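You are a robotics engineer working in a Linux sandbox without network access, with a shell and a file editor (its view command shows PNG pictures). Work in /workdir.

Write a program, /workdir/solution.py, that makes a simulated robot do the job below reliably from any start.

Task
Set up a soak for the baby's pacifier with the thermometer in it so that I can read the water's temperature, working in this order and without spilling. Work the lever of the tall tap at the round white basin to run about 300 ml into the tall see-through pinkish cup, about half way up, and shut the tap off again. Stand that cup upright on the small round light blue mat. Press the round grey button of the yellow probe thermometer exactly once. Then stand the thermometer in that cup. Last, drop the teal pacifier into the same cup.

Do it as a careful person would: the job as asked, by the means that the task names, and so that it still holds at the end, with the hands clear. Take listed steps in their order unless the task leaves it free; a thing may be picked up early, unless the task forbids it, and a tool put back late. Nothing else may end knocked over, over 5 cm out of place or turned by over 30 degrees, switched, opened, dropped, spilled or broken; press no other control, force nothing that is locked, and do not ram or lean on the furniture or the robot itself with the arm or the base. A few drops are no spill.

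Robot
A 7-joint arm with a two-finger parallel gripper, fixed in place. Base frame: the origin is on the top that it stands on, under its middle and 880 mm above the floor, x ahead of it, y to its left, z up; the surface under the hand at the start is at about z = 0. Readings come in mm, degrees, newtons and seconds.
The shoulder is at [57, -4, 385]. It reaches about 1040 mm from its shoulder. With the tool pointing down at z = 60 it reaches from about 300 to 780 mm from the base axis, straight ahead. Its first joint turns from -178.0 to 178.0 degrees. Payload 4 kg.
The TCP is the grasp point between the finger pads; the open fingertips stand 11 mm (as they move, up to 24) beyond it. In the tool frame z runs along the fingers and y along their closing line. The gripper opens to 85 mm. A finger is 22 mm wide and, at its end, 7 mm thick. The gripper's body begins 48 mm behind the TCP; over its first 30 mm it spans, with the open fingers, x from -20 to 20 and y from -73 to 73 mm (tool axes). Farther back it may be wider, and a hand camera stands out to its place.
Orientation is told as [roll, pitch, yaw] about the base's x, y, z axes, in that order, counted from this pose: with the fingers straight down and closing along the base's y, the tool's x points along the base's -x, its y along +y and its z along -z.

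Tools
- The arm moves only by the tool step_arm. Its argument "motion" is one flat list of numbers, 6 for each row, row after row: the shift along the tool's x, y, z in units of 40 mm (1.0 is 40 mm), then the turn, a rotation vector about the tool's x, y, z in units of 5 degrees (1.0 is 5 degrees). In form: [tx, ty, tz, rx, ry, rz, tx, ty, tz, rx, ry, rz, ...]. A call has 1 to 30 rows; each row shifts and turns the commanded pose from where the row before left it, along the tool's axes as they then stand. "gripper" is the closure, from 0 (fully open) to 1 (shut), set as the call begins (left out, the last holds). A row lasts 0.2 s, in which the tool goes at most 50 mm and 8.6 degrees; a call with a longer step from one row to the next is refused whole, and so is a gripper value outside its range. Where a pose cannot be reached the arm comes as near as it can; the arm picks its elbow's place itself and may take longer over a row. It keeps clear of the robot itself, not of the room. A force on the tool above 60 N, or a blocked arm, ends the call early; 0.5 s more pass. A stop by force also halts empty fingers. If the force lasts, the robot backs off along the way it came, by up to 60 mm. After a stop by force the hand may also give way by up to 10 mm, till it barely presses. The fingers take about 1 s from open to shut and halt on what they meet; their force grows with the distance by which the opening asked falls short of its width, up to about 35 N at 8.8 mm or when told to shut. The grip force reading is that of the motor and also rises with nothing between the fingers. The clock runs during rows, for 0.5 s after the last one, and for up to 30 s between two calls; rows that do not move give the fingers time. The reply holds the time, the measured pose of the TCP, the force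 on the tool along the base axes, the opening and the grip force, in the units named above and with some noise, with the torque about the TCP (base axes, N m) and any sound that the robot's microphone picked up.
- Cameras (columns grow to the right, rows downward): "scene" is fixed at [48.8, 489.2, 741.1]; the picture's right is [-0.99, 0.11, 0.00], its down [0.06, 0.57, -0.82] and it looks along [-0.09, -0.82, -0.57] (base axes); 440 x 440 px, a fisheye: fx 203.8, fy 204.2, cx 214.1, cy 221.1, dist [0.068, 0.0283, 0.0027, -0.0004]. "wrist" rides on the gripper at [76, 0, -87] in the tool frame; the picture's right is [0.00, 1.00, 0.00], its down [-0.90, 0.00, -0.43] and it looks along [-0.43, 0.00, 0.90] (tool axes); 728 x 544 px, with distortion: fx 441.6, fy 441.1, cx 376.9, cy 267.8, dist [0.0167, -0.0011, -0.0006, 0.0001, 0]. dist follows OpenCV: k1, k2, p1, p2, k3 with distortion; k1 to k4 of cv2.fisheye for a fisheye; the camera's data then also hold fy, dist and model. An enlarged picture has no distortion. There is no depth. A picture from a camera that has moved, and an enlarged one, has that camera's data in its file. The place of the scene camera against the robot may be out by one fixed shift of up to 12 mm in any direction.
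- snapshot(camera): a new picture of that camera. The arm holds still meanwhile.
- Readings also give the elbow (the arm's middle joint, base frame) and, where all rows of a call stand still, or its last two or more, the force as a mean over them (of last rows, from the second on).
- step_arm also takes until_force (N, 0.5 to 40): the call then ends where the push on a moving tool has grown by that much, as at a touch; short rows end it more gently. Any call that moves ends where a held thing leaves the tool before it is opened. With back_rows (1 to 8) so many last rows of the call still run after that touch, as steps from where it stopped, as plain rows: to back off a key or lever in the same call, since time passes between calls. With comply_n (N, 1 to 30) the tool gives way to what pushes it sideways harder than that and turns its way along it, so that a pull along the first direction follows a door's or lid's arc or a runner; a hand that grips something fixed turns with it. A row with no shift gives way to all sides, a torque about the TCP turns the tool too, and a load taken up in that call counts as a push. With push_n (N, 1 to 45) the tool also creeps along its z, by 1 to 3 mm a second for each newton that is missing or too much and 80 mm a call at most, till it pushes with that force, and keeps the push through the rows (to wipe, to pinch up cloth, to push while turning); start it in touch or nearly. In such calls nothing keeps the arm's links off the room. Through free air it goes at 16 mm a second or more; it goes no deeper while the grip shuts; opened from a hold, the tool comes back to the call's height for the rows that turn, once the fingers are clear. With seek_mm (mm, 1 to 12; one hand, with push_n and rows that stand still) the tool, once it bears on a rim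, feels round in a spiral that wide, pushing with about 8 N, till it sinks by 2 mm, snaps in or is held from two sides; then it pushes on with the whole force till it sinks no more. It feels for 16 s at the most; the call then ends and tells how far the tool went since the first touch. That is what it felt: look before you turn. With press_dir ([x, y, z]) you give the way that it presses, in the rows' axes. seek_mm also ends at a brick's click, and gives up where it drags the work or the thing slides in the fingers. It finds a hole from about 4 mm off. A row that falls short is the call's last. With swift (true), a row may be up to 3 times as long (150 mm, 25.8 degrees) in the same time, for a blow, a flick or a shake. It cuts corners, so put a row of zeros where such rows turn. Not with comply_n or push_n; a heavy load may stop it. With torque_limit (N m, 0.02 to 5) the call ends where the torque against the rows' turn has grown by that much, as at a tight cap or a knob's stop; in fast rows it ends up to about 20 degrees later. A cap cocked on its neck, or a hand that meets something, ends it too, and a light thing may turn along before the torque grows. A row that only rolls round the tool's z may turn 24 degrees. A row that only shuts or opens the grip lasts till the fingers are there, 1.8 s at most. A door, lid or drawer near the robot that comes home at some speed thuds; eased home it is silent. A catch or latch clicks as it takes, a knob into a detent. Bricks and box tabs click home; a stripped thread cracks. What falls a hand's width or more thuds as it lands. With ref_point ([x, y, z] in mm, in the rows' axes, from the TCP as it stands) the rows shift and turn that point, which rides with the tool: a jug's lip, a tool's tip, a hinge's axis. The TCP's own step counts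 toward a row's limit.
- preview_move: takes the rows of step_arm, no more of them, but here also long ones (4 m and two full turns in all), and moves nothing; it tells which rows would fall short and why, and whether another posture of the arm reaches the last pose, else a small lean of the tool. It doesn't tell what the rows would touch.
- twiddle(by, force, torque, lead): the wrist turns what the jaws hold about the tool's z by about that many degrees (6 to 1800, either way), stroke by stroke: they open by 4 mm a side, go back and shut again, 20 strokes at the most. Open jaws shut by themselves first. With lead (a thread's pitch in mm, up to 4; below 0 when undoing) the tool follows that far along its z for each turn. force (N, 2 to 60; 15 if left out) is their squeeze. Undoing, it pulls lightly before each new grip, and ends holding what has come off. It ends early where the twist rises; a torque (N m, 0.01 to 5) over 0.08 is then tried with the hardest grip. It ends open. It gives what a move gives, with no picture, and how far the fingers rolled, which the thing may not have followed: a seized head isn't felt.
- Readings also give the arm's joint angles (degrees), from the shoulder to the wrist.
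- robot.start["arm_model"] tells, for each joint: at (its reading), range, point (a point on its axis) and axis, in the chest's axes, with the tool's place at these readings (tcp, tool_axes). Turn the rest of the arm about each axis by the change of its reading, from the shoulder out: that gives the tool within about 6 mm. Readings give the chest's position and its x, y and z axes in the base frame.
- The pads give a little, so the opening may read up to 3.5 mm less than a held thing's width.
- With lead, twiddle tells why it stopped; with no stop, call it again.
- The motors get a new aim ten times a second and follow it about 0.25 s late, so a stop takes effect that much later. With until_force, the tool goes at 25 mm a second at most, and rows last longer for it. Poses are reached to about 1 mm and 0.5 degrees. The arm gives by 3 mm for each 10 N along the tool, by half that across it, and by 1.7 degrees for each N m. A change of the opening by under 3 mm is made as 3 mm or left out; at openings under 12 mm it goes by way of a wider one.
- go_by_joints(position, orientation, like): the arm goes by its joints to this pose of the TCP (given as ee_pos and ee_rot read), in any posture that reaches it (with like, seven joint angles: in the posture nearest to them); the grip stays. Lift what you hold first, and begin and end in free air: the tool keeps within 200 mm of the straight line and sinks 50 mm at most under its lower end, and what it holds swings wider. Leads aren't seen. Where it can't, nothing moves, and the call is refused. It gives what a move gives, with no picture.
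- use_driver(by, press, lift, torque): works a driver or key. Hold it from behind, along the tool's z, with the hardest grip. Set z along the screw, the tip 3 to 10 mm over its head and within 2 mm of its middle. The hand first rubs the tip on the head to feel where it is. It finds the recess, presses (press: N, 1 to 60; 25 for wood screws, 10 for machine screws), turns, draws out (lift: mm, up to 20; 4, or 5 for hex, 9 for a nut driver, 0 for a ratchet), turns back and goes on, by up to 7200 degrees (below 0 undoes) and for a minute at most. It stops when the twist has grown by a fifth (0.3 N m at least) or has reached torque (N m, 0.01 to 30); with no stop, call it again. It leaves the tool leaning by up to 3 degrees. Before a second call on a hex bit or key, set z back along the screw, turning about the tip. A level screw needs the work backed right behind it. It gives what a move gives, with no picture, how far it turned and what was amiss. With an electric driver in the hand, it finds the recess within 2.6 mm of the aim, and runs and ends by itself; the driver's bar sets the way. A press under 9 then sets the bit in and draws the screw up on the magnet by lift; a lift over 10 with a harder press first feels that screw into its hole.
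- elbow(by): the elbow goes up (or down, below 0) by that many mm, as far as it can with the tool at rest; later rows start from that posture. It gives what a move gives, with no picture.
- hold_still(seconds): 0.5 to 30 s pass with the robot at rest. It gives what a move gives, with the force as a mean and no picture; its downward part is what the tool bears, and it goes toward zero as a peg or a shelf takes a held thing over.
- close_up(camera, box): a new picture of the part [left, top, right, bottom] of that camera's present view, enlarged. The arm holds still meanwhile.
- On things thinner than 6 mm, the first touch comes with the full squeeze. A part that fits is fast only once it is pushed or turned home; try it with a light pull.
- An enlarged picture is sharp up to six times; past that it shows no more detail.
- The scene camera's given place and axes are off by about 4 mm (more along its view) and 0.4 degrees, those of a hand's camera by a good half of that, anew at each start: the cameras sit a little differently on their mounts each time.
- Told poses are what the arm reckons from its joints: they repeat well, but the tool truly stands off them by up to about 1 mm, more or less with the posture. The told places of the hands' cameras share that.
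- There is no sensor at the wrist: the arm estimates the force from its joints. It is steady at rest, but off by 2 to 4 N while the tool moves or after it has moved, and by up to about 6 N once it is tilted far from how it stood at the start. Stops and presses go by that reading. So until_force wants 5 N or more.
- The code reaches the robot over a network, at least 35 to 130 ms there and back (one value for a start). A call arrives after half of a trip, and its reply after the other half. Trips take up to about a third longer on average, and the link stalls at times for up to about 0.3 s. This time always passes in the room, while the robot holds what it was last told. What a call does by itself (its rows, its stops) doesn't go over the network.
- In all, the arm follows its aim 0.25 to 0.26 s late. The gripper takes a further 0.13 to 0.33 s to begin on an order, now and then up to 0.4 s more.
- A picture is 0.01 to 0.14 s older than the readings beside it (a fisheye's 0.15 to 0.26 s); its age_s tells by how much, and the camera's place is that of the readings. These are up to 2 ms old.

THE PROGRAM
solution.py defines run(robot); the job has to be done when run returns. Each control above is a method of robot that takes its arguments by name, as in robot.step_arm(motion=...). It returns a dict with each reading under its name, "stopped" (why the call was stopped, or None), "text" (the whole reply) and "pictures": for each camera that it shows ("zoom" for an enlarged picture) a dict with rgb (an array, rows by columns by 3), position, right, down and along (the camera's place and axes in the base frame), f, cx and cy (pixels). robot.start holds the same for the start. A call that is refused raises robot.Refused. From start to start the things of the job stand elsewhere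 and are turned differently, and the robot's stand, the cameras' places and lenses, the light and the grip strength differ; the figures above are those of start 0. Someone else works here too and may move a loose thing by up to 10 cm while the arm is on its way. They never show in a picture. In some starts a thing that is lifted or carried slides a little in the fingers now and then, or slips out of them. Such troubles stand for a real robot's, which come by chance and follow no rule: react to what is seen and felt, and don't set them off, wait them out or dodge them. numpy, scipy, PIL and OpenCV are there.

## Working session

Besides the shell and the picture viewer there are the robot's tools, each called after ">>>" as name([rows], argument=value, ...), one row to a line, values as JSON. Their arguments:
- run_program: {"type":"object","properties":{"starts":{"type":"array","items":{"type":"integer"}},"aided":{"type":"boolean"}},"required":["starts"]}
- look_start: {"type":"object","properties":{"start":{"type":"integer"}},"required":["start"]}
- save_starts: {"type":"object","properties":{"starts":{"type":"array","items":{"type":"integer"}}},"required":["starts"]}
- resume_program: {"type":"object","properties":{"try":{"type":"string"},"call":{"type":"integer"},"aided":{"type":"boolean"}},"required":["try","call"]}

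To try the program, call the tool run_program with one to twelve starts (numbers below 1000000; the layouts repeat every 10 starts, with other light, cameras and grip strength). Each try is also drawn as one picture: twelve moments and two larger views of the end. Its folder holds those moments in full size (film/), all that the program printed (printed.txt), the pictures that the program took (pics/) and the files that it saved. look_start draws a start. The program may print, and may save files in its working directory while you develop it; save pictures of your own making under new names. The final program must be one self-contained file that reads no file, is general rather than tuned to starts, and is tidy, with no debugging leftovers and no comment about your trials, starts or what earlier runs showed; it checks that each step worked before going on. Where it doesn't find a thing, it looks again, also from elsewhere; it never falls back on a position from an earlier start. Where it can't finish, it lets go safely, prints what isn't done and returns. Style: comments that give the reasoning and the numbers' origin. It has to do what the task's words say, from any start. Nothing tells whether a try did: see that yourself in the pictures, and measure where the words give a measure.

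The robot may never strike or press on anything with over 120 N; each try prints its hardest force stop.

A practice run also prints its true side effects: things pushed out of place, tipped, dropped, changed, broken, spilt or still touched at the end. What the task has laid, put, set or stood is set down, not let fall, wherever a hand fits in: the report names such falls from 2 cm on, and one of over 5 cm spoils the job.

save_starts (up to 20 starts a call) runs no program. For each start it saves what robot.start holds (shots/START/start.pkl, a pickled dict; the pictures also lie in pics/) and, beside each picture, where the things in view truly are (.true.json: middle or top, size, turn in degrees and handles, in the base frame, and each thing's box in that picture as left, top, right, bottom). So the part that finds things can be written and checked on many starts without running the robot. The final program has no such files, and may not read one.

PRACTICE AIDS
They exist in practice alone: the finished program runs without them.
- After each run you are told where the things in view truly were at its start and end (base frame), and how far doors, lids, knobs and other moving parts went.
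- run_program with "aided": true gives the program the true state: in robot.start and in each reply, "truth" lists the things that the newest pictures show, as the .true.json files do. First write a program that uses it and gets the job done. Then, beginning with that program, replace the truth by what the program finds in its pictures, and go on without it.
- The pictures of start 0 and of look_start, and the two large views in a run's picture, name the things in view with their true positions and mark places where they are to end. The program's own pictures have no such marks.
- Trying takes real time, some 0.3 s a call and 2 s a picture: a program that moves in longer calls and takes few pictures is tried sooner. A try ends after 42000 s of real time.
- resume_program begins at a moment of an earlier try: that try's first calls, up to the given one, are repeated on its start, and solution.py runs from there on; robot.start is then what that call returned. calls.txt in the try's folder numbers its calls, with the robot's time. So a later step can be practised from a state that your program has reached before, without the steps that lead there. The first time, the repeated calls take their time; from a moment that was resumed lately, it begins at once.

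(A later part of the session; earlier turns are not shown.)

>>> run_program(starts=[130,131,132,133,134,135,136,137,138,139])

```text
start 130: the program ran to its end; ended at 486 s after 252 calls; force stops 0; side effects: none; picture: runs/024_start130/film.png
truly, at the start (base frame, mm): measuring cup middle [739.0, 50.0, 68.0], turned -91.0 degrees; drip mat middle [627.0, -34.0, 2.0], turned -73.0 degrees; probe thermometer start button middle [333.0, -18.0, 16.0], slid to -0.0 (shut 0.0, open 2.0); probe thermometer middle [274.0, -62.0, 7.0], turned -143.0 degrees; pacifier middle [681.0, -234.0, 17.0], turned 180.0 degrees; lens solution bottle middle [237.0, -514.0, 546.0], turned -162.0 degrees; toothpaste tube middle [358.0, -549.0, 558.0], turned 174.0 degrees; worn toothbrush head middle [210.0, -313.0, 186.0], turned 180.0 degrees; toothpaste tube middle [456.0, -589.0, 558.0], turned 169.0 degrees; lens solution bottle middle [238.0, -592.0, 546.0], turned 168.0 degrees; ultrasonic cleaner lid middle [400.0, -414.0, 106.0], turned to -0.0 degrees (shut 0.0, open 105.0); electric toothbrush start button middle [210.0, -299.0, 100.0], slid to -0.0 (shut 0.0, open 2.0); ultrasonic cleaner start button middle [340.0, -332.0, 53.0], slid to -0.0 (shut 0.0, open 3.0); battery cover middle [615.0, -418.0, 162.0], turned to -0.0 degrees (shut 0.0, open 120.0); electric toothbrush middle [210.0, -315.0, 83.0], turned 180.0 degrees; ultrasonic cleaner plug middle [360.0, -626.0, 210.0], turned 180.0 degrees
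truly, at the end (base frame, mm): measuring cup middle [625.0, -32.0, 72.0], turned -87.0 degrees; drip mat middle [627.0, -34.0, 2.0], turned -73.0 degrees; probe thermometer start button middle [655.0, -21.0, 163.0], slid to -0.0 (shut 0.0, open 2.0); probe thermometer middle [645.0, -24.0, 90.0], turned -161.0 degrees; pacifier middle [606.0, -28.0, 62.0], turned -138.0 degrees; gold bangle middle [520.0, -225.0, 9.0], turned 180.0 degrees; jewelry dish middle [480.0, -225.0, 7.0], turned 180.0 degrees; silver brooch middle [440.0, -250.0, 11.0], turned 180.0 degrees; battery middle [540.0, -310.0, 25.0], turned 180.0 degrees; rechargeable battery middle [580.0, -330.0, 25.0], turned 180.0 degrees; battery cover middle [615.0, -418.0, 162.0], turned to -0.0 degrees (shut 0.0, open 120.0); dental retainer middle [343.0, -228.0, 5.0], turned -160.0 degrees; automatic soap dispenser middle [615.0, -369.0, 85.0], turned 180.0 degrees; ultrasonic cleaner start button middle [340.0, -332.0, 53.0], slid to -0.0 (shut 0.0, open 3.0); ultrasonic cleaner lid middle [400.0, -414.0, 106.0], turned to -0.0 degrees (shut 0.0, open 105.0); worn toothbrush head middle [210.0, -313.0, 186.0], turned 180.0 degrees
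truly, parts that move: probe thermometer start button slides from 0 (shut) to 2 (open) mm: -0 at the start, -0 to -0 on the way, -0 at the end; ultrasonic cleaner lid turns from 0 (shut) to 105 (open) degrees: -0 at the start, -0 to -0 on the way, -0 at the end; electric toothbrush start button slides from 0 (shut) to 2 (open) mm: -0 at the start, -0 to -0 on the way, -0 at the end; ultrasonic cleaner start button slides from 0 (shut) to 3 (open) mm: -0 at the start, -0 to -0 on the way, -0 at the end; battery cover turns from 0 (shut) to 120 (open) degrees: -0 at the start, -0 to -0 on the way, -0 at the end; toothpaste tube lid turns from 0 (shut) to 150 (open) degrees: -0 at the start, -0 to -0 on the way, -0 at the end; counter tap turns from 0 (shut) to 45 (open) degrees: 0 at the start, 0 to 12.9 on the way, 0 at the end; nail care drawer slides from 0 (shut) to 380 (open) mm: 0 at the start, 0 to 0 on the way, 0 at the end
The cup holds about 309 ml.
Trying to stand the thermometer in the cup: the fingers closed to 0 mm, so not on the thermometer.
All done.

start 131: the program ran to its end; ended at 374 s after 180 calls; force stops 0; side effects: none; picture: runs/024_start131/film.png
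truly, at the start (base frame, mm): measuring cup middle [641.0, 59.0, 68.0], turned 63.0 degrees; drip mat middle [533.0, -153.0, 2.0], turned -123.0 degrees; probe thermometer start button middle [425.0, 86.0, 16.0], slid to -0.0 (shut 0.0, open 2.0); probe thermometer middle [441.0, 15.0, 7.0], turned -77.0 degrees; pacifier middle [555.0, -60.0, 17.0], turned 70.0 degrees; gold bangle middle [420.0, -225.0, 9.0], turned 180.0 degrees
truly, at the end (base frame, mm): measuring cup middle [530.0, -149.0, 72.0], turned 17.0 degrees; drip mat middle [533.0, -153.0, 2.0], turned -123.0 degrees; probe thermometer start button middle [563.0, -144.0, 163.0], slid to -0.0 (shut 0.0, open 2.0); probe thermometer middle [552.0, -147.0, 90.0], turned -170.0 degrees; pacifier middle [529.0, -149.0, 60.0], turned 3.0 degrees; battery cover middle [515.0, -418.0, 162.0], turned to -0.0 degrees (shut 0.0, open 120.0); gold bangle middle [420.0, -225.0, 9.0], turned 180.0 degrees; battery middle [440.0, -310.0, 25.0], turned 180.0 degrees; jewelry dish middle [380.0, -225.0, 7.0], turned 180.0 degrees; silver brooch middle [340.0, -250.0, 11.0], turned 180.0 degrees; rechargeable battery middle [480.0, -330.0, 25.0], turned 180.0 degrees; automatic soap dispenser middle [515.0, -369.0, 85.0], turned 180.0 degrees; ultrasonic cleaner lid middle [300.0, -414.0, 106.0], turned to -0.0 degrees (shut 0.0, open 105.0); dental retainer middle [243.0, -228.0, 5.0], turned -160.0 degrees; ultrasonic cleaner middle [300.0, -400.0, 50.0], turned 180.0 degrees; worn toothbrush head middle [110.0, -313.0, 186.0], turned 180.0 degrees
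truly, parts that move: probe thermometer start button slides from 0 (shut) to 2 (open) mm: -0 at the start, -0 to -0 on the way, -0 at the end; battery cover turns from 0 (shut) to 120 (open) degrees: -0 at the start, -0 to -0 on the way, -0 at the end; counter tap turns from 0 (shut) to 45 (open) degrees: 0 at the start, 0 to 13 on the way, 0 at the end; ultrasonic cleaner lid turns from 0 (shut) to 105 (open) degrees: -0 at the start, -0 to -0 on the way, -0 at the end; ultrasonic cleaner start button slides from 0 (shut) to 3 (open) mm: -0 at the start, -0 to -0 on the way, -0 at the end; electric toothbrush start button slides from 0 (shut) to 2 (open) mm: -0 at the start, -0 to -0 on the way, -0 at the end; nail care drawer slides from 0 (shut) to 380 (open) mm: 0 at the start, 0 to 0 on the way, 0 at the end
The cup holds about 304 ml.
All done.

start 132: the program ran to its end; ended at 526 s after 264 calls; force stops 0; side effects: none; picture: runs/024_start132/film.png
truly, at the start (base frame, mm): measuring cup middle [548.0, -447.0, 68.0], turned -134.0 degrees; drip mat middle [325.0, -572.0, 2.0], turned 3.0 degrees; probe thermometer start button middle [222.0, -217.0, 16.0], slid to -0.0 (shut 0.0, open 2.0); probe thermometer middle [273.0, -269.0, 7.0], turned -46.0 degrees; pacifier middle [401.0, -471.0, 17.0], turned -112.0 degrees; worn toothbrush head middle [-72.0, -369.0, 186.0], turned 135.0 degrees; ultrasonic cleaner lid middle [-10.0, -576.0, 106.0], turned to -0.0 degrees (shut 0.0, open 105.0); electric toothbrush start button middle [-63.0, -360.0, 100.0], slid to -0.0 (shut 0.0, open 2.0); ultrasonic cleaner start button middle [6.0, -475.0, 53.0], slid to -0.0 (shut 0.0, open 3.0); electric toothbrush middle [-74.0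, -371.0, 83.0], turned 135.0 degrees; battery cover middle [140.0, -730.0, 162.0], turned to -0.0 degrees (shut 0.0, open 120.0); ultrasonic cleaner middle [0.0, -566.0, 50.0], turned 135.0 degrees; retainer tablet middle [11.0, -414.0, 5.0], turned -135.0 degrees; dental retainer middle [81.0, -403.0, 5.0], turned 155.0 degrees; silver brooch middle [134.0, -488.0, 11.0], turned 135.0 degrees; toothbrush charger middle [-124.0, -442.0, 23.0], turned 135.0 degrees
truly, at the end (base frame, mm): measuring cup middle [321.0, -568.0, 72.0], turned -147.0 degrees; drip mat middle [325.0, -572.0, 2.0], turned 3.0 degrees; probe thermometer start button middle [148.0, -158.0, 16.0], slid to -0.0 (shut 0.0, open 2.0); probe thermometer middle [197.0, -213.0, 7.0], turned -48.0 degrees; pacifier middle [401.0, -471.0, 17.0], turned -112.0 degrees; worn toothbrush head middle [-72.0, -369.0, 186.0], turned 135.0 degrees; dental retainer middle [81.0, -403.0, 5.0], turned 155.0 degrees; electric toothbrush start button middle [-63.0, -360.0, 100.0], slid to -0.0 (shut 0.0, open 2.0); silver brooch middle [134.0, -488.0, 11.0], turned 135.0 degrees; jewelry dish middle [180.0, -498.0, 7.0], turned 135.0 degrees; ultrasonic cleaner start button middle [6.0, -475.0, 53.0], slid to -0.0 (shut 0.0, open 3.0); gold bangle middle [209.0, -527.0, 9.0], turned 135.0 degrees; retainer tablet middle [11.0, -414.0, 5.0], turned -135.0 degrees; electric toothbrush middle [-74.0, -371.0, 83.0], turned 135.0 degrees; tweezers leg middle [-47.0, -203.0, 4.0], turned to -0.0 degrees (shut 0.0, open 6.0); tweezers middle [-51.0, -208.0, 4.0], turned 143.0 degrees
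truly, parts that move: probe thermometer start button slides from 0 (shut) to 2 (open) mm: -0 at the start, -0 to -0 on the way, -0 at the end; ultrasonic cleaner lid turns from 0 (shut) to 105 (open) degrees: -0 at the start, -0 to -0 on the way, -0 at the end; electric toothbrush start button slides from 0 (shut) to 2 (open) mm: -0 at the start, -0 to -0 on the way, -0 at the end; ultrasonic cleaner start button slides from 0 (shut) to 3 (open) mm: -0 at the start, -0 to -0 on the way, -0 at the end; battery cover turns from 0 (shut) to 120 (open) degrees: -0 at the start, -0 to -0 on the way, -0 at the end; toothpaste tube lid turns from 0 (shut) to 150 (open) degrees: -0 at the start, -0 to -0 on the way, -0 at the end; toothpaste tube lid turns from 0 (shut) to 150 (open) degrees: -0 at the start, -0 to -0 on the way, -0 at the end; toothpaste tube lid turns from 0 (shut) to 150 (open) degrees: -0 at the start, -0 to -0 on the way, -0 at the end
The cup holds about 307 ml.
Trying to stand the thermometer in the cup: the arm has no clear way to the thermometer.
Trying to stand the thermometer in the cup: the arm has no clear way to the thermometer.
Trying to stand the thermometer in the cup: the arm has no clear way to the thermometer.
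Trying to stand the thermometer in the cup: the arm has no clear way to the thermometer.
Trying to stand the thermometer in the cup: the arm has no clear way to the thermometer.
Trying to stand the thermometer in the cup: the arm has no clear way to the thermometer.
Not done: stand the thermometer in the cup; drop the pacifier into the cup.

start 133: the program ran to its end; ended at 448 s after 223 calls; force stops 0; side effects: none; picture: runs/024_start133/film.png
truly, at the start (base frame, mm): measuring cup middle [445.0, 513.0, 68.0], turned 59.0 degrees; drip mat middle [524.0, 367.0, 2.0], turned 84.0 degrees; probe thermometer start button middle [330.0, 250.0, 16.0], slid to -0.0 (shut 0.0, open 2.0); probe thermometer middle [262.0, 224.0, 7.0], turned -159.0 degrees; pacifier middle [758.0, 71.0, 17.0], turned -97.0 degrees
truly, at the end (base frame, mm): measuring cup middle [520.0, 370.0, 72.0], turned 25.0 degrees; drip mat middle [524.0, 367.0, 2.0], turned 84.0 degrees; probe thermometer start button middle [543.0, 394.0, 153.0], slid to -0.0 (shut 0.0, open 2.0); probe thermometer middle [529.0, 373.0, 84.0], turned -128.0 degrees; pacifier middle [515.0, 378.0, 58.0], turned 78.0 degrees; battery cover middle [693.0, 102.0, 162.0], turned to -0.0 degrees (shut 0.0, open 120.0); gold bangle middle [491.0, 173.0, 9.0], turned -135.0 degrees; battery middle [566.0, 127.0, 25.0], turned -135.0 degrees; jewelry dish middle [463.0, 145.0, 7.0], turned -135.0 degrees; rechargeable battery middle [608.0, 141.0, 25.0], turned -135.0 degrees; automatic soap dispenser middle [660.0, 138.0, 85.0], turned -138.0 degrees; silver brooch middle [453.0, 99.0, 11.0], turned -135.0 degrees; ultrasonic cleaner lid middle [540.0, -45.0, 106.0], turned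 to -0.0 degrees (shut 0.0, open 105.0); dental retainer middle [368.0, 46.0, 5.0], turned -115.0 degrees; ultrasonic cleaner start button middle [440.0, -30.0, 53.0], slid to -0.0 (shut 0.0, open 3.0); ultrasonic cleaner middle [531.0, -36.0, 50.0], turned -135.0 degrees
truly, parts that move: probe thermometer start button slides from 0 (shut) to 2 (open) mm: -0 at the start, -0 to -0 on the way, -0 at the end; battery cover turns from 0 (shut) to 120 (open) degrees: -0 at the start, -0 to 0.1 on the way, -0 at the end; counter tap turns from 0 (shut) to 45 (open) degrees: 0 at the start, 0 to 13 on the way, 0 at the end; ultrasonic cleaner lid turns from 0 (shut) to 105 (open) degrees: -0 at the start, -0 to -0 on the way, -0 at the end; ultrasonic cleaner start button slides from 0 (shut) to 3 (open) mm: -0 at the start, -0 to -0 on the way, -0 at the end; electric toothbrush start button slides from 0 (shut) to 2 (open) mm: -0 at the start, -0 to -0 on the way, -0 at the end; tweezers leg turns from 0 (shut) to 6 (open) degrees: -0 at the start, -0 to -0 on the way, -0 at the end
The cup holds about 294 ml.
All done.

start 134: the program ran to its end; ended at 438 s after 211 calls; force stops 0; side effects: none; picture: runs/024_start134/film.png
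truly, at the start (base frame, mm): measuring cup middle [814.0, 48.0, 68.0], turned -161.0 degrees; drip mat middle [516.0, 42.0, 2.0], turned 167.0 degrees; probe thermometer start button middle [373.0, 13.0, 16.0], slid to -0.0 (shut 0.0, open 2.0); probe thermometer middle [377.0, -60.0, 7.0], turned -87.0 degrees; pacifier middle [754.0, -435.0, 17.0], turned -55.0 degrees; worn toothbrush head middle [210.0, -313.0, 186.0], turned 180.0 degrees; ultrasonic cleaner lid middle [400.0, -414.0, 106.0], turned to -0.0 degrees (shut 0.0, open 105.0); battery cover middle [615.0, -418.0, 162.0], turned to -0.0 degrees (shut 0.0, open 120.0); ultrasonic cleaner start button middle [340.0, -332.0, 53.0], slid to -0.0 (shut 0.0, open 3.0); electric toothbrush middle [210.0, -315.0, 83.0], turned 180.0 degrees; ultrasonic cleaner plug middle [360.0, -626.0, 210.0], turned 180.0 degrees
truly, at the end (base frame, mm): measuring cup middle [515.0, 44.0, 72.0], turned -175.0 degrees; drip mat middle [516.0, 42.0, 2.0], turned 167.0 degrees; probe thermometer start button middle [537.0, 19.0, 153.0], slid to -0.0 (shut 0.0, open 2.0); probe thermometer middle [519.0, 37.0, 84.0], turned 135.0 degrees; pacifier middle [509.0, 52.0, 60.0], turned 83.0 degrees; jewelry dish middle [480.0, -225.0, 7.0], turned 180.0 degrees; gold bangle middle [520.0, -225.0, 9.0], turned 180.0 degrees; silver brooch middle [440.0, -250.0, 11.0], turned 180.0 degrees; dental retainer middle [343.0, -228.0, 5.0], turned -160.0 degrees; worn toothbrush head middle [210.0, -313.0, 186.0], turned 180.0 degrees; battery middle [540.0, -310.0, 25.0], turned 180.0 degrees; retainer tablet middle [300.0, -285.0, 5.0], turned -90.0 degrees; rechargeable battery middle [580.0, -330.0, 25.0], turned 180.0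 degrees; ultrasonic cleaner lid middle [400.0, -414.0, 106.0], turned to -0.0 degrees (shut 0.0, open 105.0); electric toothbrush middle [210.0, -315.0, 83.0], turned 180.0 degrees; automatic soap dispenser middle [615.0, -369.0, 85.0], turned 180.0 degrees
truly, parts that move: probe thermometer start button slides from 0 (shut) to 2 (open) mm: -0 at the start, -0 to -0 on the way, -0 at the end; ultrasonic cleaner lid turns from 0 (shut) to 105 (open) degrees: -0 at the start, -0 to -0 on the way, -0 at the end; battery cover turns from 0 (shut) to 120 (open) degrees: -0 at the start, -0 to -0 on the way, -0 at the end; ultrasonic cleaner start button slides from 0 (shut) to 3 (open) mm: -0 at the start, -0 to -0 on the way, -0 at the end; toothpaste tube lid turns from 0 (shut) to 150 (open) degrees: -0 at the start, -0 to -0 on the way, -0 at the end; counter tap turns from 0 (shut) to 45 (open) degrees: 0 at the start, 0 to 13.2 on the way, 0 at the end; electric toothbrush start button slides from 0 (shut) to 2 (open) mm: -0 at the start, -0 to -0 on the way, -0 at the end; nail care drawer slides from 0 (shut) to 380 (open) mm: 0 at the start, 0 to 0 on the way, 0 at the end
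The cup holds about 302 ml.
All done.

start 135: the program ran to its end; ended at 395 s after 195 calls; force stops 0; side effects: none; picture: runs/024_start135/film.png
truly, at the start (base frame, mm): measuring cup middle [354.0, 432.0, 68.0], turned 168.0 degrees; drip mat middle [600.0, 307.0, 2.0], turned 151.0 degrees; probe thermometer start button middle [284.0, 195.0, 16.0], slid to -0.0 (shut 0.0, open 2.0); probe thermometer middle [224.0, 154.0, 7.0], turned -146.0 degrees; pacifier middle [449.0, 288.0, 17.0], turned -72.0 degrees
truly, at the end (base frame, mm): measuring cup middle [595.0, 305.0, 72.0], turned 158.0 degrees; drip mat middle [600.0, 307.0, 2.0], turned 151.0 degrees; probe thermometer start button middle [624.0, 323.0, 153.0], slid to -0.0 (shut 0.0, open 2.0); probe thermometer middle [602.0, 310.0, 84.0], turned -150.0 degrees; pacifier middle [597.0, 287.0, 72.0], turned -112.0 degrees; battery cover middle [730.0, 140.0, 162.0], turned to -0.0 degrees (shut 0.0, open 120.0); automatic soap dispenser middle [696.0, 174.0, 85.0], turned -135.0 degrees; battery middle [601.0, 163.0, 25.0], turned -135.0 degrees; gold bangle middle [527.0, 209.0, 9.0], turned -135.0 degrees; rechargeable battery middle [643.0, 177.0, 25.0], turned -135.0 degrees; ultrasonic cleaner lid middle [576.0, -10.0, 106.0], turned to -0.0 degrees (shut 0.0, open 105.0); jewelry dish middle [499.0, 180.0, 7.0], turned -135.0 degrees; silver brooch middle [488.0, 134.0, 11.0], turned -135.0 degrees; ultrasonic cleaner start button middle [475.0, 6.0, 53.0], slid to -0.0 (shut 0.0, open 3.0); ultrasonic cleaner middle [566.0, 0.0, 50.0], turned -135.0 degrees; dental retainer middle [403.0, 81.0, 5.0], turned -115.0 degrees
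truly, parts that move: probe thermometer start button slides from 0 (shut) to 2 (open) mm: -0 at the start, -0 to -0 on the way, -0 at the end; battery cover turns from 0 (shut) to 120 (open) degrees: -0 at the start, -0 to -0 on the way, -0 at the end; counter tap turns from 0 (shut) to 45 (open) degrees: 0 at the start, 0 to 12.8 on the way, 0 at the end; ultrasonic cleaner lid turns from 0 (shut) to 105 (open) degrees: -0 at the start, -0 to -0 on the way, -0 at the end; ultrasonic cleaner start button slides from 0 (shut) to 3 (open) mm: -0 at the start, -0 to -0 on the way, -0 at the end; electric toothbrush start button slides from 0 (shut) to 2 (open) mm: -0 at the start, -0 to -0 on the way, -0 at the end; tweezers leg turns from 0 (shut) to 6 (open) degrees: -0 at the start, -0 to -0 on the way, -0 at the end
The cup holds about 302 ml.
All done.

start 136: the program ran to its end; ended at 626 s after 320 calls; force stops 0; side effects: none; picture: runs/024_start136/film.png
truly, at the start (base frame, mm): measuring cup middle [682.0, 56.0, 68.0], turned 118.0 degrees; drip mat middle [498.0, -72.0, 2.0], turned -133.0 degrees; probe thermometer middle [370.0, 42.0, 7.0], turned -62.0 degrees; pacifier middle [617.0, -94.0, 17.0], turned -12.0 degrees
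truly, at the end (base frame, mm): measuring cup middle [505.0, -70.0, 72.0], turned 80.0 degrees; drip mat middle [498.0, -72.0, 2.0], turned -133.0 degrees; probe thermometer middle [511.0, -76.0, 84.0], turned 131.0 degrees; pacifier middle [617.0, -94.0, 17.0], turned -12.0 degrees; gold bangle middle [420.0, -225.0, 9.0], turned 180.0 degrees; jewelry dish middle [380.0, -225.0, 7.0], turned 180.0 degrees; silver brooch middle [340.0, -250.0, 11.0], turned 180.0 degrees; automatic soap dispenser middle [515.0, -369.0, 85.0], turned 180.0 degrees; battery cover middle [515.0, -418.0, 162.0], turned to -0.0 degrees (shut 0.0, open 120.0); rinse cup middle [1000.0, 30.0, 35.0], turned -90.0 degrees; dental retainer middle [243.0, -228.0, 5.0], turned -160.0 degrees
truly, parts that move: toothpaste tube lid turns from 0 (shut) to 150 (open) degrees: -0 at the start, -0 to -0 on the way, -0 at the end; battery cover turns from 0 (shut) to 120 (open) degrees: -0 at the start, -0 to -0 on the way, -0 at the end; ultrasonic cleaner lid turns from 0 (shut) to 105 (open) degrees: -0 at the start, -0 to -0 on the way, -0 at the end; counter tap turns from 0 (shut) to 45 (open) degrees: 0 at the start, 0 to 12.8 on the way, 0 at the end; ultrasonic cleaner start button slides from 0 (shut) to 3 (open) mm: -0 at the start, -0 to -0 on the way, -0 at the end; probe thermometer start button slides from 0 (shut) to 2 (open) mm: -0 at the start, -0 to -0 on the way, -0 at the end; electric toothbrush start button slides from 0 (shut) to 2 (open) mm: -0 at the start, -0 to -0 on the way, -0 at the end; nail care drawer slides from 0 (shut) to 380 (open) mm: 0 at the start, 0 to 0 on the way, 0 at the end
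The cup holds about 305 ml.
Trying to drop the pacifier into the cup: the fingers met something on their way to the pacifier.
Trying to drop the pacifier into the cup: the fingers met something on their way to the pacifier.
Trying to drop the pacifier into the cup: the fingers met something on their way to the pacifier.
Trying to drop the pacifier into the cup: the fingers met something on their way to the pacifier.
Trying to drop the pacifier into the cup: the fingers met something on their way to the pacifier.
Trying to drop the pacifier into the cup: the fingers met something on their way to the pacifier.
Not done: drop the pacifier into the cup.

start 137: the program ran to its end; ended at 606 s after 304 calls; force stops 0; side effects: soap dispenser is still touched; picture: runs/024_start137/film.png
truly, at the start (base frame, mm): measuring cup middle [468.0, 552.0, 68.0], turned 61.0 degrees; drip mat middle [604.0, 341.0, 2.0], turned -65.0 degrees; probe thermometer start button middle [386.0, 228.0, 16.0], slid to -0.0 (shut 0.0, open 2.0); probe thermometer middle [324.0, 189.0, 7.0], turned -148.0 degrees; pacifier middle [770.0, 241.0, 17.0], turned 19.0 degrees
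truly, at the end (base frame, mm): measuring cup middle [594.0, 340.0, 72.0], turned 30.0 degrees; drip mat middle [604.0, 341.0, 2.0], turned -65.0 degrees; probe thermometer middle [614.0, 351.0, 91.0], turned -151.0 degrees; pacifier middle [770.0, 241.0, 17.0], turned 19.0 degrees; automatic soap dispenser middle [697.0, 176.0, 85.0], turned -135.0 degrees; battery cover middle [732.0, 142.0, 162.0], turned to -0.0 degrees (shut 0.0, open 120.0); rechargeable battery middle [643.0, 177.0, 25.0], turned -135.0 degrees; counter tap middle [952.0, 273.0, 152.0], turned to 0.0 degrees (shut 0.0, open 45.0); battery charger middle [750.0, 21.0, 21.0], turned -135.0 degrees; gold bangle middle [527.0, 209.0, 9.0], turned -135.0 degrees; jewelry dish middle [498.0, 181.0, 7.0], turned -135.0 degrees; silver brooch middle [488.0, 135.0, 11.0], turned -135.0 degrees; battery charger cord middle [770.0, -64.0, 59.0]; ultrasonic cleaner lid middle [576.0, -10.0, 106.0], turned to -0.0 degrees (shut 0.0, open 105.0); ultrasonic cleaner middle [566.0, 0.0, 50.0], turned -135.0 degrees; dental retainer middle [403.0, 82.0, 5.0], turned -115.0 degrees
truly, parts that move: probe thermometer start button slides from 0 (shut) to 2 (open) mm: -0 at the start, -0 to -0 on the way, -0 at the end; battery cover turns from 0 (shut) to 120 (open) degrees: -0 at the start, -0 to -0 on the way, -0 at the end; lens solution bottle lid turns from 0 (shut) to 150 (open) degrees: -0 at the start, -0 to -0 on the way, -0 at the end; counter tap turns from 0 (shut) to 45 (open) degrees: 0 at the start, 0 to 12.4 on the way, 0 at the end; ultrasonic cleaner lid turns from 0 (shut) to 105 (open) degrees: -0 at the start, -0 to -0 on the way, -0 at the end; ultrasonic cleaner start button slides from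 0 (shut) to 3 (open) mm: -0 at the start, -0 to -0 on the way, -0 at the end; electric toothbrush start button slides from 0 (shut) to 2 (open) mm: -0 at the start, -0 to -0 on the way, -0 at the end; tweezers leg turns from 0 (shut) to 6 (open) degrees: -0 at the start, -0 to -0 on the way, -0 at the end
The cup holds about 290 ml.
Trying to drop the pacifier into the cup: the arm did not get to [758. 245.  81.] (out of reach).
Trying to drop the pacifier into the cup: the arm did not get to [757. 245.  81.] (out of reach).
Trying to drop the pacifier into the cup: the arm did not get to [758. 245.  81.] (out of reach).
Trying to drop the pacifier into the cup: the arm did not get to [757. 244.  81.] (out of reach).
Trying to drop the pacifier into the cup: the arm did not get to [757. 245.  81.] (out of reach).
Trying to drop the pacifier into the cup: the arm did not get to [757. 245.  81.] (out of reach).
Not done: drop the pacifier into the cup.

start 138: the program ran to its end; ended at 390 s after 189 calls; force stops 0; side effects: none; picture: runs/024_start138/film.png
truly, at the start (base frame, mm): measuring cup middle [531.0, 66.0, 68.0], turned -88.0 degrees; drip mat middle [705.0, -4.0, 2.0], turned 99.0 degrees; probe thermometer start button middle [294.0, -36.0, 16.0], slid to -0.0 (shut 0.0, open 2.0); probe thermometer middle [361.0, -66.0, 7.0], turned -25.0 degrees; pacifier middle [557.0, -193.0, 17.0], turned 139.0 degrees; battery cover middle [515.0, -418.0, 162.0], turned to -0.0 degrees (shut 0.0, open 120.0); gold bangle middle [420.0, -225.0, 9.0], turned 180.0 degrees; jewelry dish middle [380.0, -225.0, 7.0], turned 180.0 degrees; battery middle [440.0, -310.0, 25.0], turned 180.0 degrees; silver brooch middle [340.0, -250.0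, 11.0], turned 180.0 degrees; automatic soap dispenser middle [515.0, -369.0, 85.0], turned 180.0 degrees; toothpaste tube middle [357.0, -514.0, 558.0], turned -171.0 degrees; rechargeable battery middle [480.0, -330.0, 25.0], turned 180.0 degrees; ultrasonic cleaner lid middle [300.0, -414.0, 106.0], turned to -0.0 degrees (shut 0.0, open 105.0); ultrasonic cleaner start button middle [240.0, -332.0, 53.0], slid to -0.0 (shut 0.0, open 3.0); dental retainer middle [243.0, -228.0, 5.0], turned -160.0 degrees
truly, at the end (base frame, mm): measuring cup middle [701.0, -2.0, 72.0], turned -82.0 degrees; drip mat middle [705.0, -4.0, 2.0], turned 99.0 degrees; probe thermometer start button middle [734.0, -2.0, 164.0], slid to -0.0 (shut 0.0, open 2.0); probe thermometer middle [725.0, -2.0, 91.0], turned -178.0 degrees; pacifier middle [690.0, 7.0, 59.0], turned 159.0 degrees; gold bangle middle [420.0, -225.0, 9.0], turned 180.0 degrees; battery cover middle [515.0, -418.0, 162.0], turned to -0.0 degrees (shut 0.0, open 120.0); rechargeable battery middle [480.0, -330.0, 25.0], turned 180.0 degrees; automatic soap dispenser middle [515.0, -369.0, 85.0], turned 180.0 degrees; battery middle [440.0, -310.0, 25.0], turned 180.0 degrees; jewelry dish middle [380.0, -225.0, 7.0], turned 180.0 degrees; silver brooch middle [340.0, -250.0, 11.0], turned 180.0 degrees
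truly, parts that move: probe thermometer start button slides from 0 (shut) to 2 (open) mm: -0 at the start, -0 to -0 on the way, -0 at the end; battery cover turns from 0 (shut) to 120 (open) degrees: -0 at the start, -0 to -0 on the way, -0 at the end; ultrasonic cleaner lid turns from 0 (shut) to 105 (open) degrees: -0 at the start, -0 to -0 on the way, -0 at the end; ultrasonic cleaner start button slides from 0 (shut) to 3 (open) mm: -0 at the start, -0 to -0 on the way, -0 at the end; counter tap turns from 0 (shut) to 45 (open) degrees: 0 at the start, 0 to 13.2 on the way, 0 at the end; electric toothbrush start button slides from 0 (shut) to 2 (open) mm: -0 at the start, -0 to -0 on the way, -0 at the end; tweezers leg turns from 0 (shut) to 6 (open) degrees: -0 at the start, -0 to -0 on the way, -0 at the end
The cup holds about 312 ml.
All done.

start 139: the program ran to its end; ended at 389 s after 190 calls; force stops 0; side effects: none; picture: runs/024_start139/film.png
truly, at the start (base frame, mm): measuring cup middle [702.0, 64.0, 68.0], turned 26.0 degrees; drip mat middle [665.0, -208.0, 2.0], turned -107.0 degrees; probe thermometer start button middle [347.0, 57.0, 16.0], slid to -0.0 (shut 0.0, open 2.0); probe thermometer middle [329.0, -14.0, 7.0], turned -104.0 degrees; pacifier middle [703.0, -453.0, 17.0], turned -27.0 degrees; worn toothbrush head middle [210.0, -313.0, 186.0], turned 180.0 degrees; jewelry dish middle [480.0, -225.0, 7.0], turned 180.0 degrees
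truly, at the end (base frame, mm): measuring cup middle [658.0, -204.0, 72.0], turned 6.0 degrees; drip mat middle [665.0, -208.0, 2.0], turned -107.0 degrees; probe thermometer start button middle [689.0, -215.0, 164.0], slid to -0.0 (shut 0.0, open 2.0); probe thermometer middle [681.0, -213.0, 91.0], turned 163.0 degrees; pacifier middle [643.0, -208.0, 60.0], turned -25.0 degrees; battery cover middle [615.0, -417.0, 162.0], turned to -0.0 degrees (shut 0.0, open 120.0); automatic soap dispenser middle [615.0, -369.0, 85.0], turned -180.0 degrees; battery middle [540.0, -310.0, 25.0], turned 180.0 degrees; rechargeable battery middle [580.0, -330.0, 25.0], turned 180.0 degrees; gold bangle middle [520.0, -225.0, 9.0], turned 180.0 degrees; jewelry dish middle [480.0, -225.0, 7.0], turned 180.0 degrees; ultrasonic cleaner lid middle [400.0, -414.0, 106.0], turned to -0.0 degrees (shut 0.0, open 105.0); silver brooch middle [440.0, -250.0, 11.0], turned 180.0 degrees; ultrasonic cleaner middle [400.0, -400.0, 50.0], turned 180.0 degrees; dental retainer middle [343.0, -228.0, 5.0], turned -160.0 degrees; worn toothbrush head middle [210.0, -313.0, 186.0], turned 180.0 degrees
truly, parts that move: probe thermometer start button slides from 0 (shut) to 2 (open) mm: -0 at the start, -0 to -0 on the way, -0 at the end; battery cover turns from 0 (shut) to 120 (open) degrees: -0 at the start, -0 to -0 on the way, -0 at the end; counter tap turns from 0 (shut) to 45 (open) degrees: 0 at the start, 0 to 13.5 on the way, 0 at the end; ultrasonic cleaner lid turns from 0 (shut) to 105 (open) degrees: -0 at the start, -0 to -0 on the way, -0 at the end; ultrasonic cleaner start button slides from 0 (shut) to 3 (open) mm: -0 at the start, -0 to -0 on the way, -0 at the end; electric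 toothbrush start button slides from 0 (shut) to 2 (open) mm: -0 at the start, -0 to -0 on the way, -0 at the end; nail care drawer slides from 0 (shut) to 380 (open) mm: 0 at the start, 0 to 0 on the way, 0 at the end; brush drawer slides from 0 (shut) to 380 (open) mm: 0 at the start, 0 to 0 on the way, 0 at the end
The cup holds about 300 ml.
All done.
```

```bash
cd /workdir; ls; wc -l src/*.py; cat mk.sh; ls runs | tail -20
```

```text
__pycache__
dev
m_scene0.png
m_scene1.png
m_wrist0.png
m_wrist1.png
mk.sh
pics
runs
shots
solution.py
src
start0
t1.py
  174 src/a_base.py
  407 src/b_arm.py
  113 src/c_view.py
  347 src/d_find.py
  154 src/e_grips.py
  545 src/f_job.py
 1740 total
#!/bin/bash
cd /workdir
cat src/[a-x]_*.py > solution.py
if [ "$1" != "final" ]; then cat dev/dbg.py >> solution.py; fi
python -m py_compile solution.py && wc -l solution.py
021_start125
021_start126
021_start127
021_start128
021_start129
022_start122
023_start122
023_start124
023_start126
023_start128
024_start130
024_start131
024_start132
024_start133
024_start134
024_start135
024_start136
024_start137
024_start138
024_start139
```

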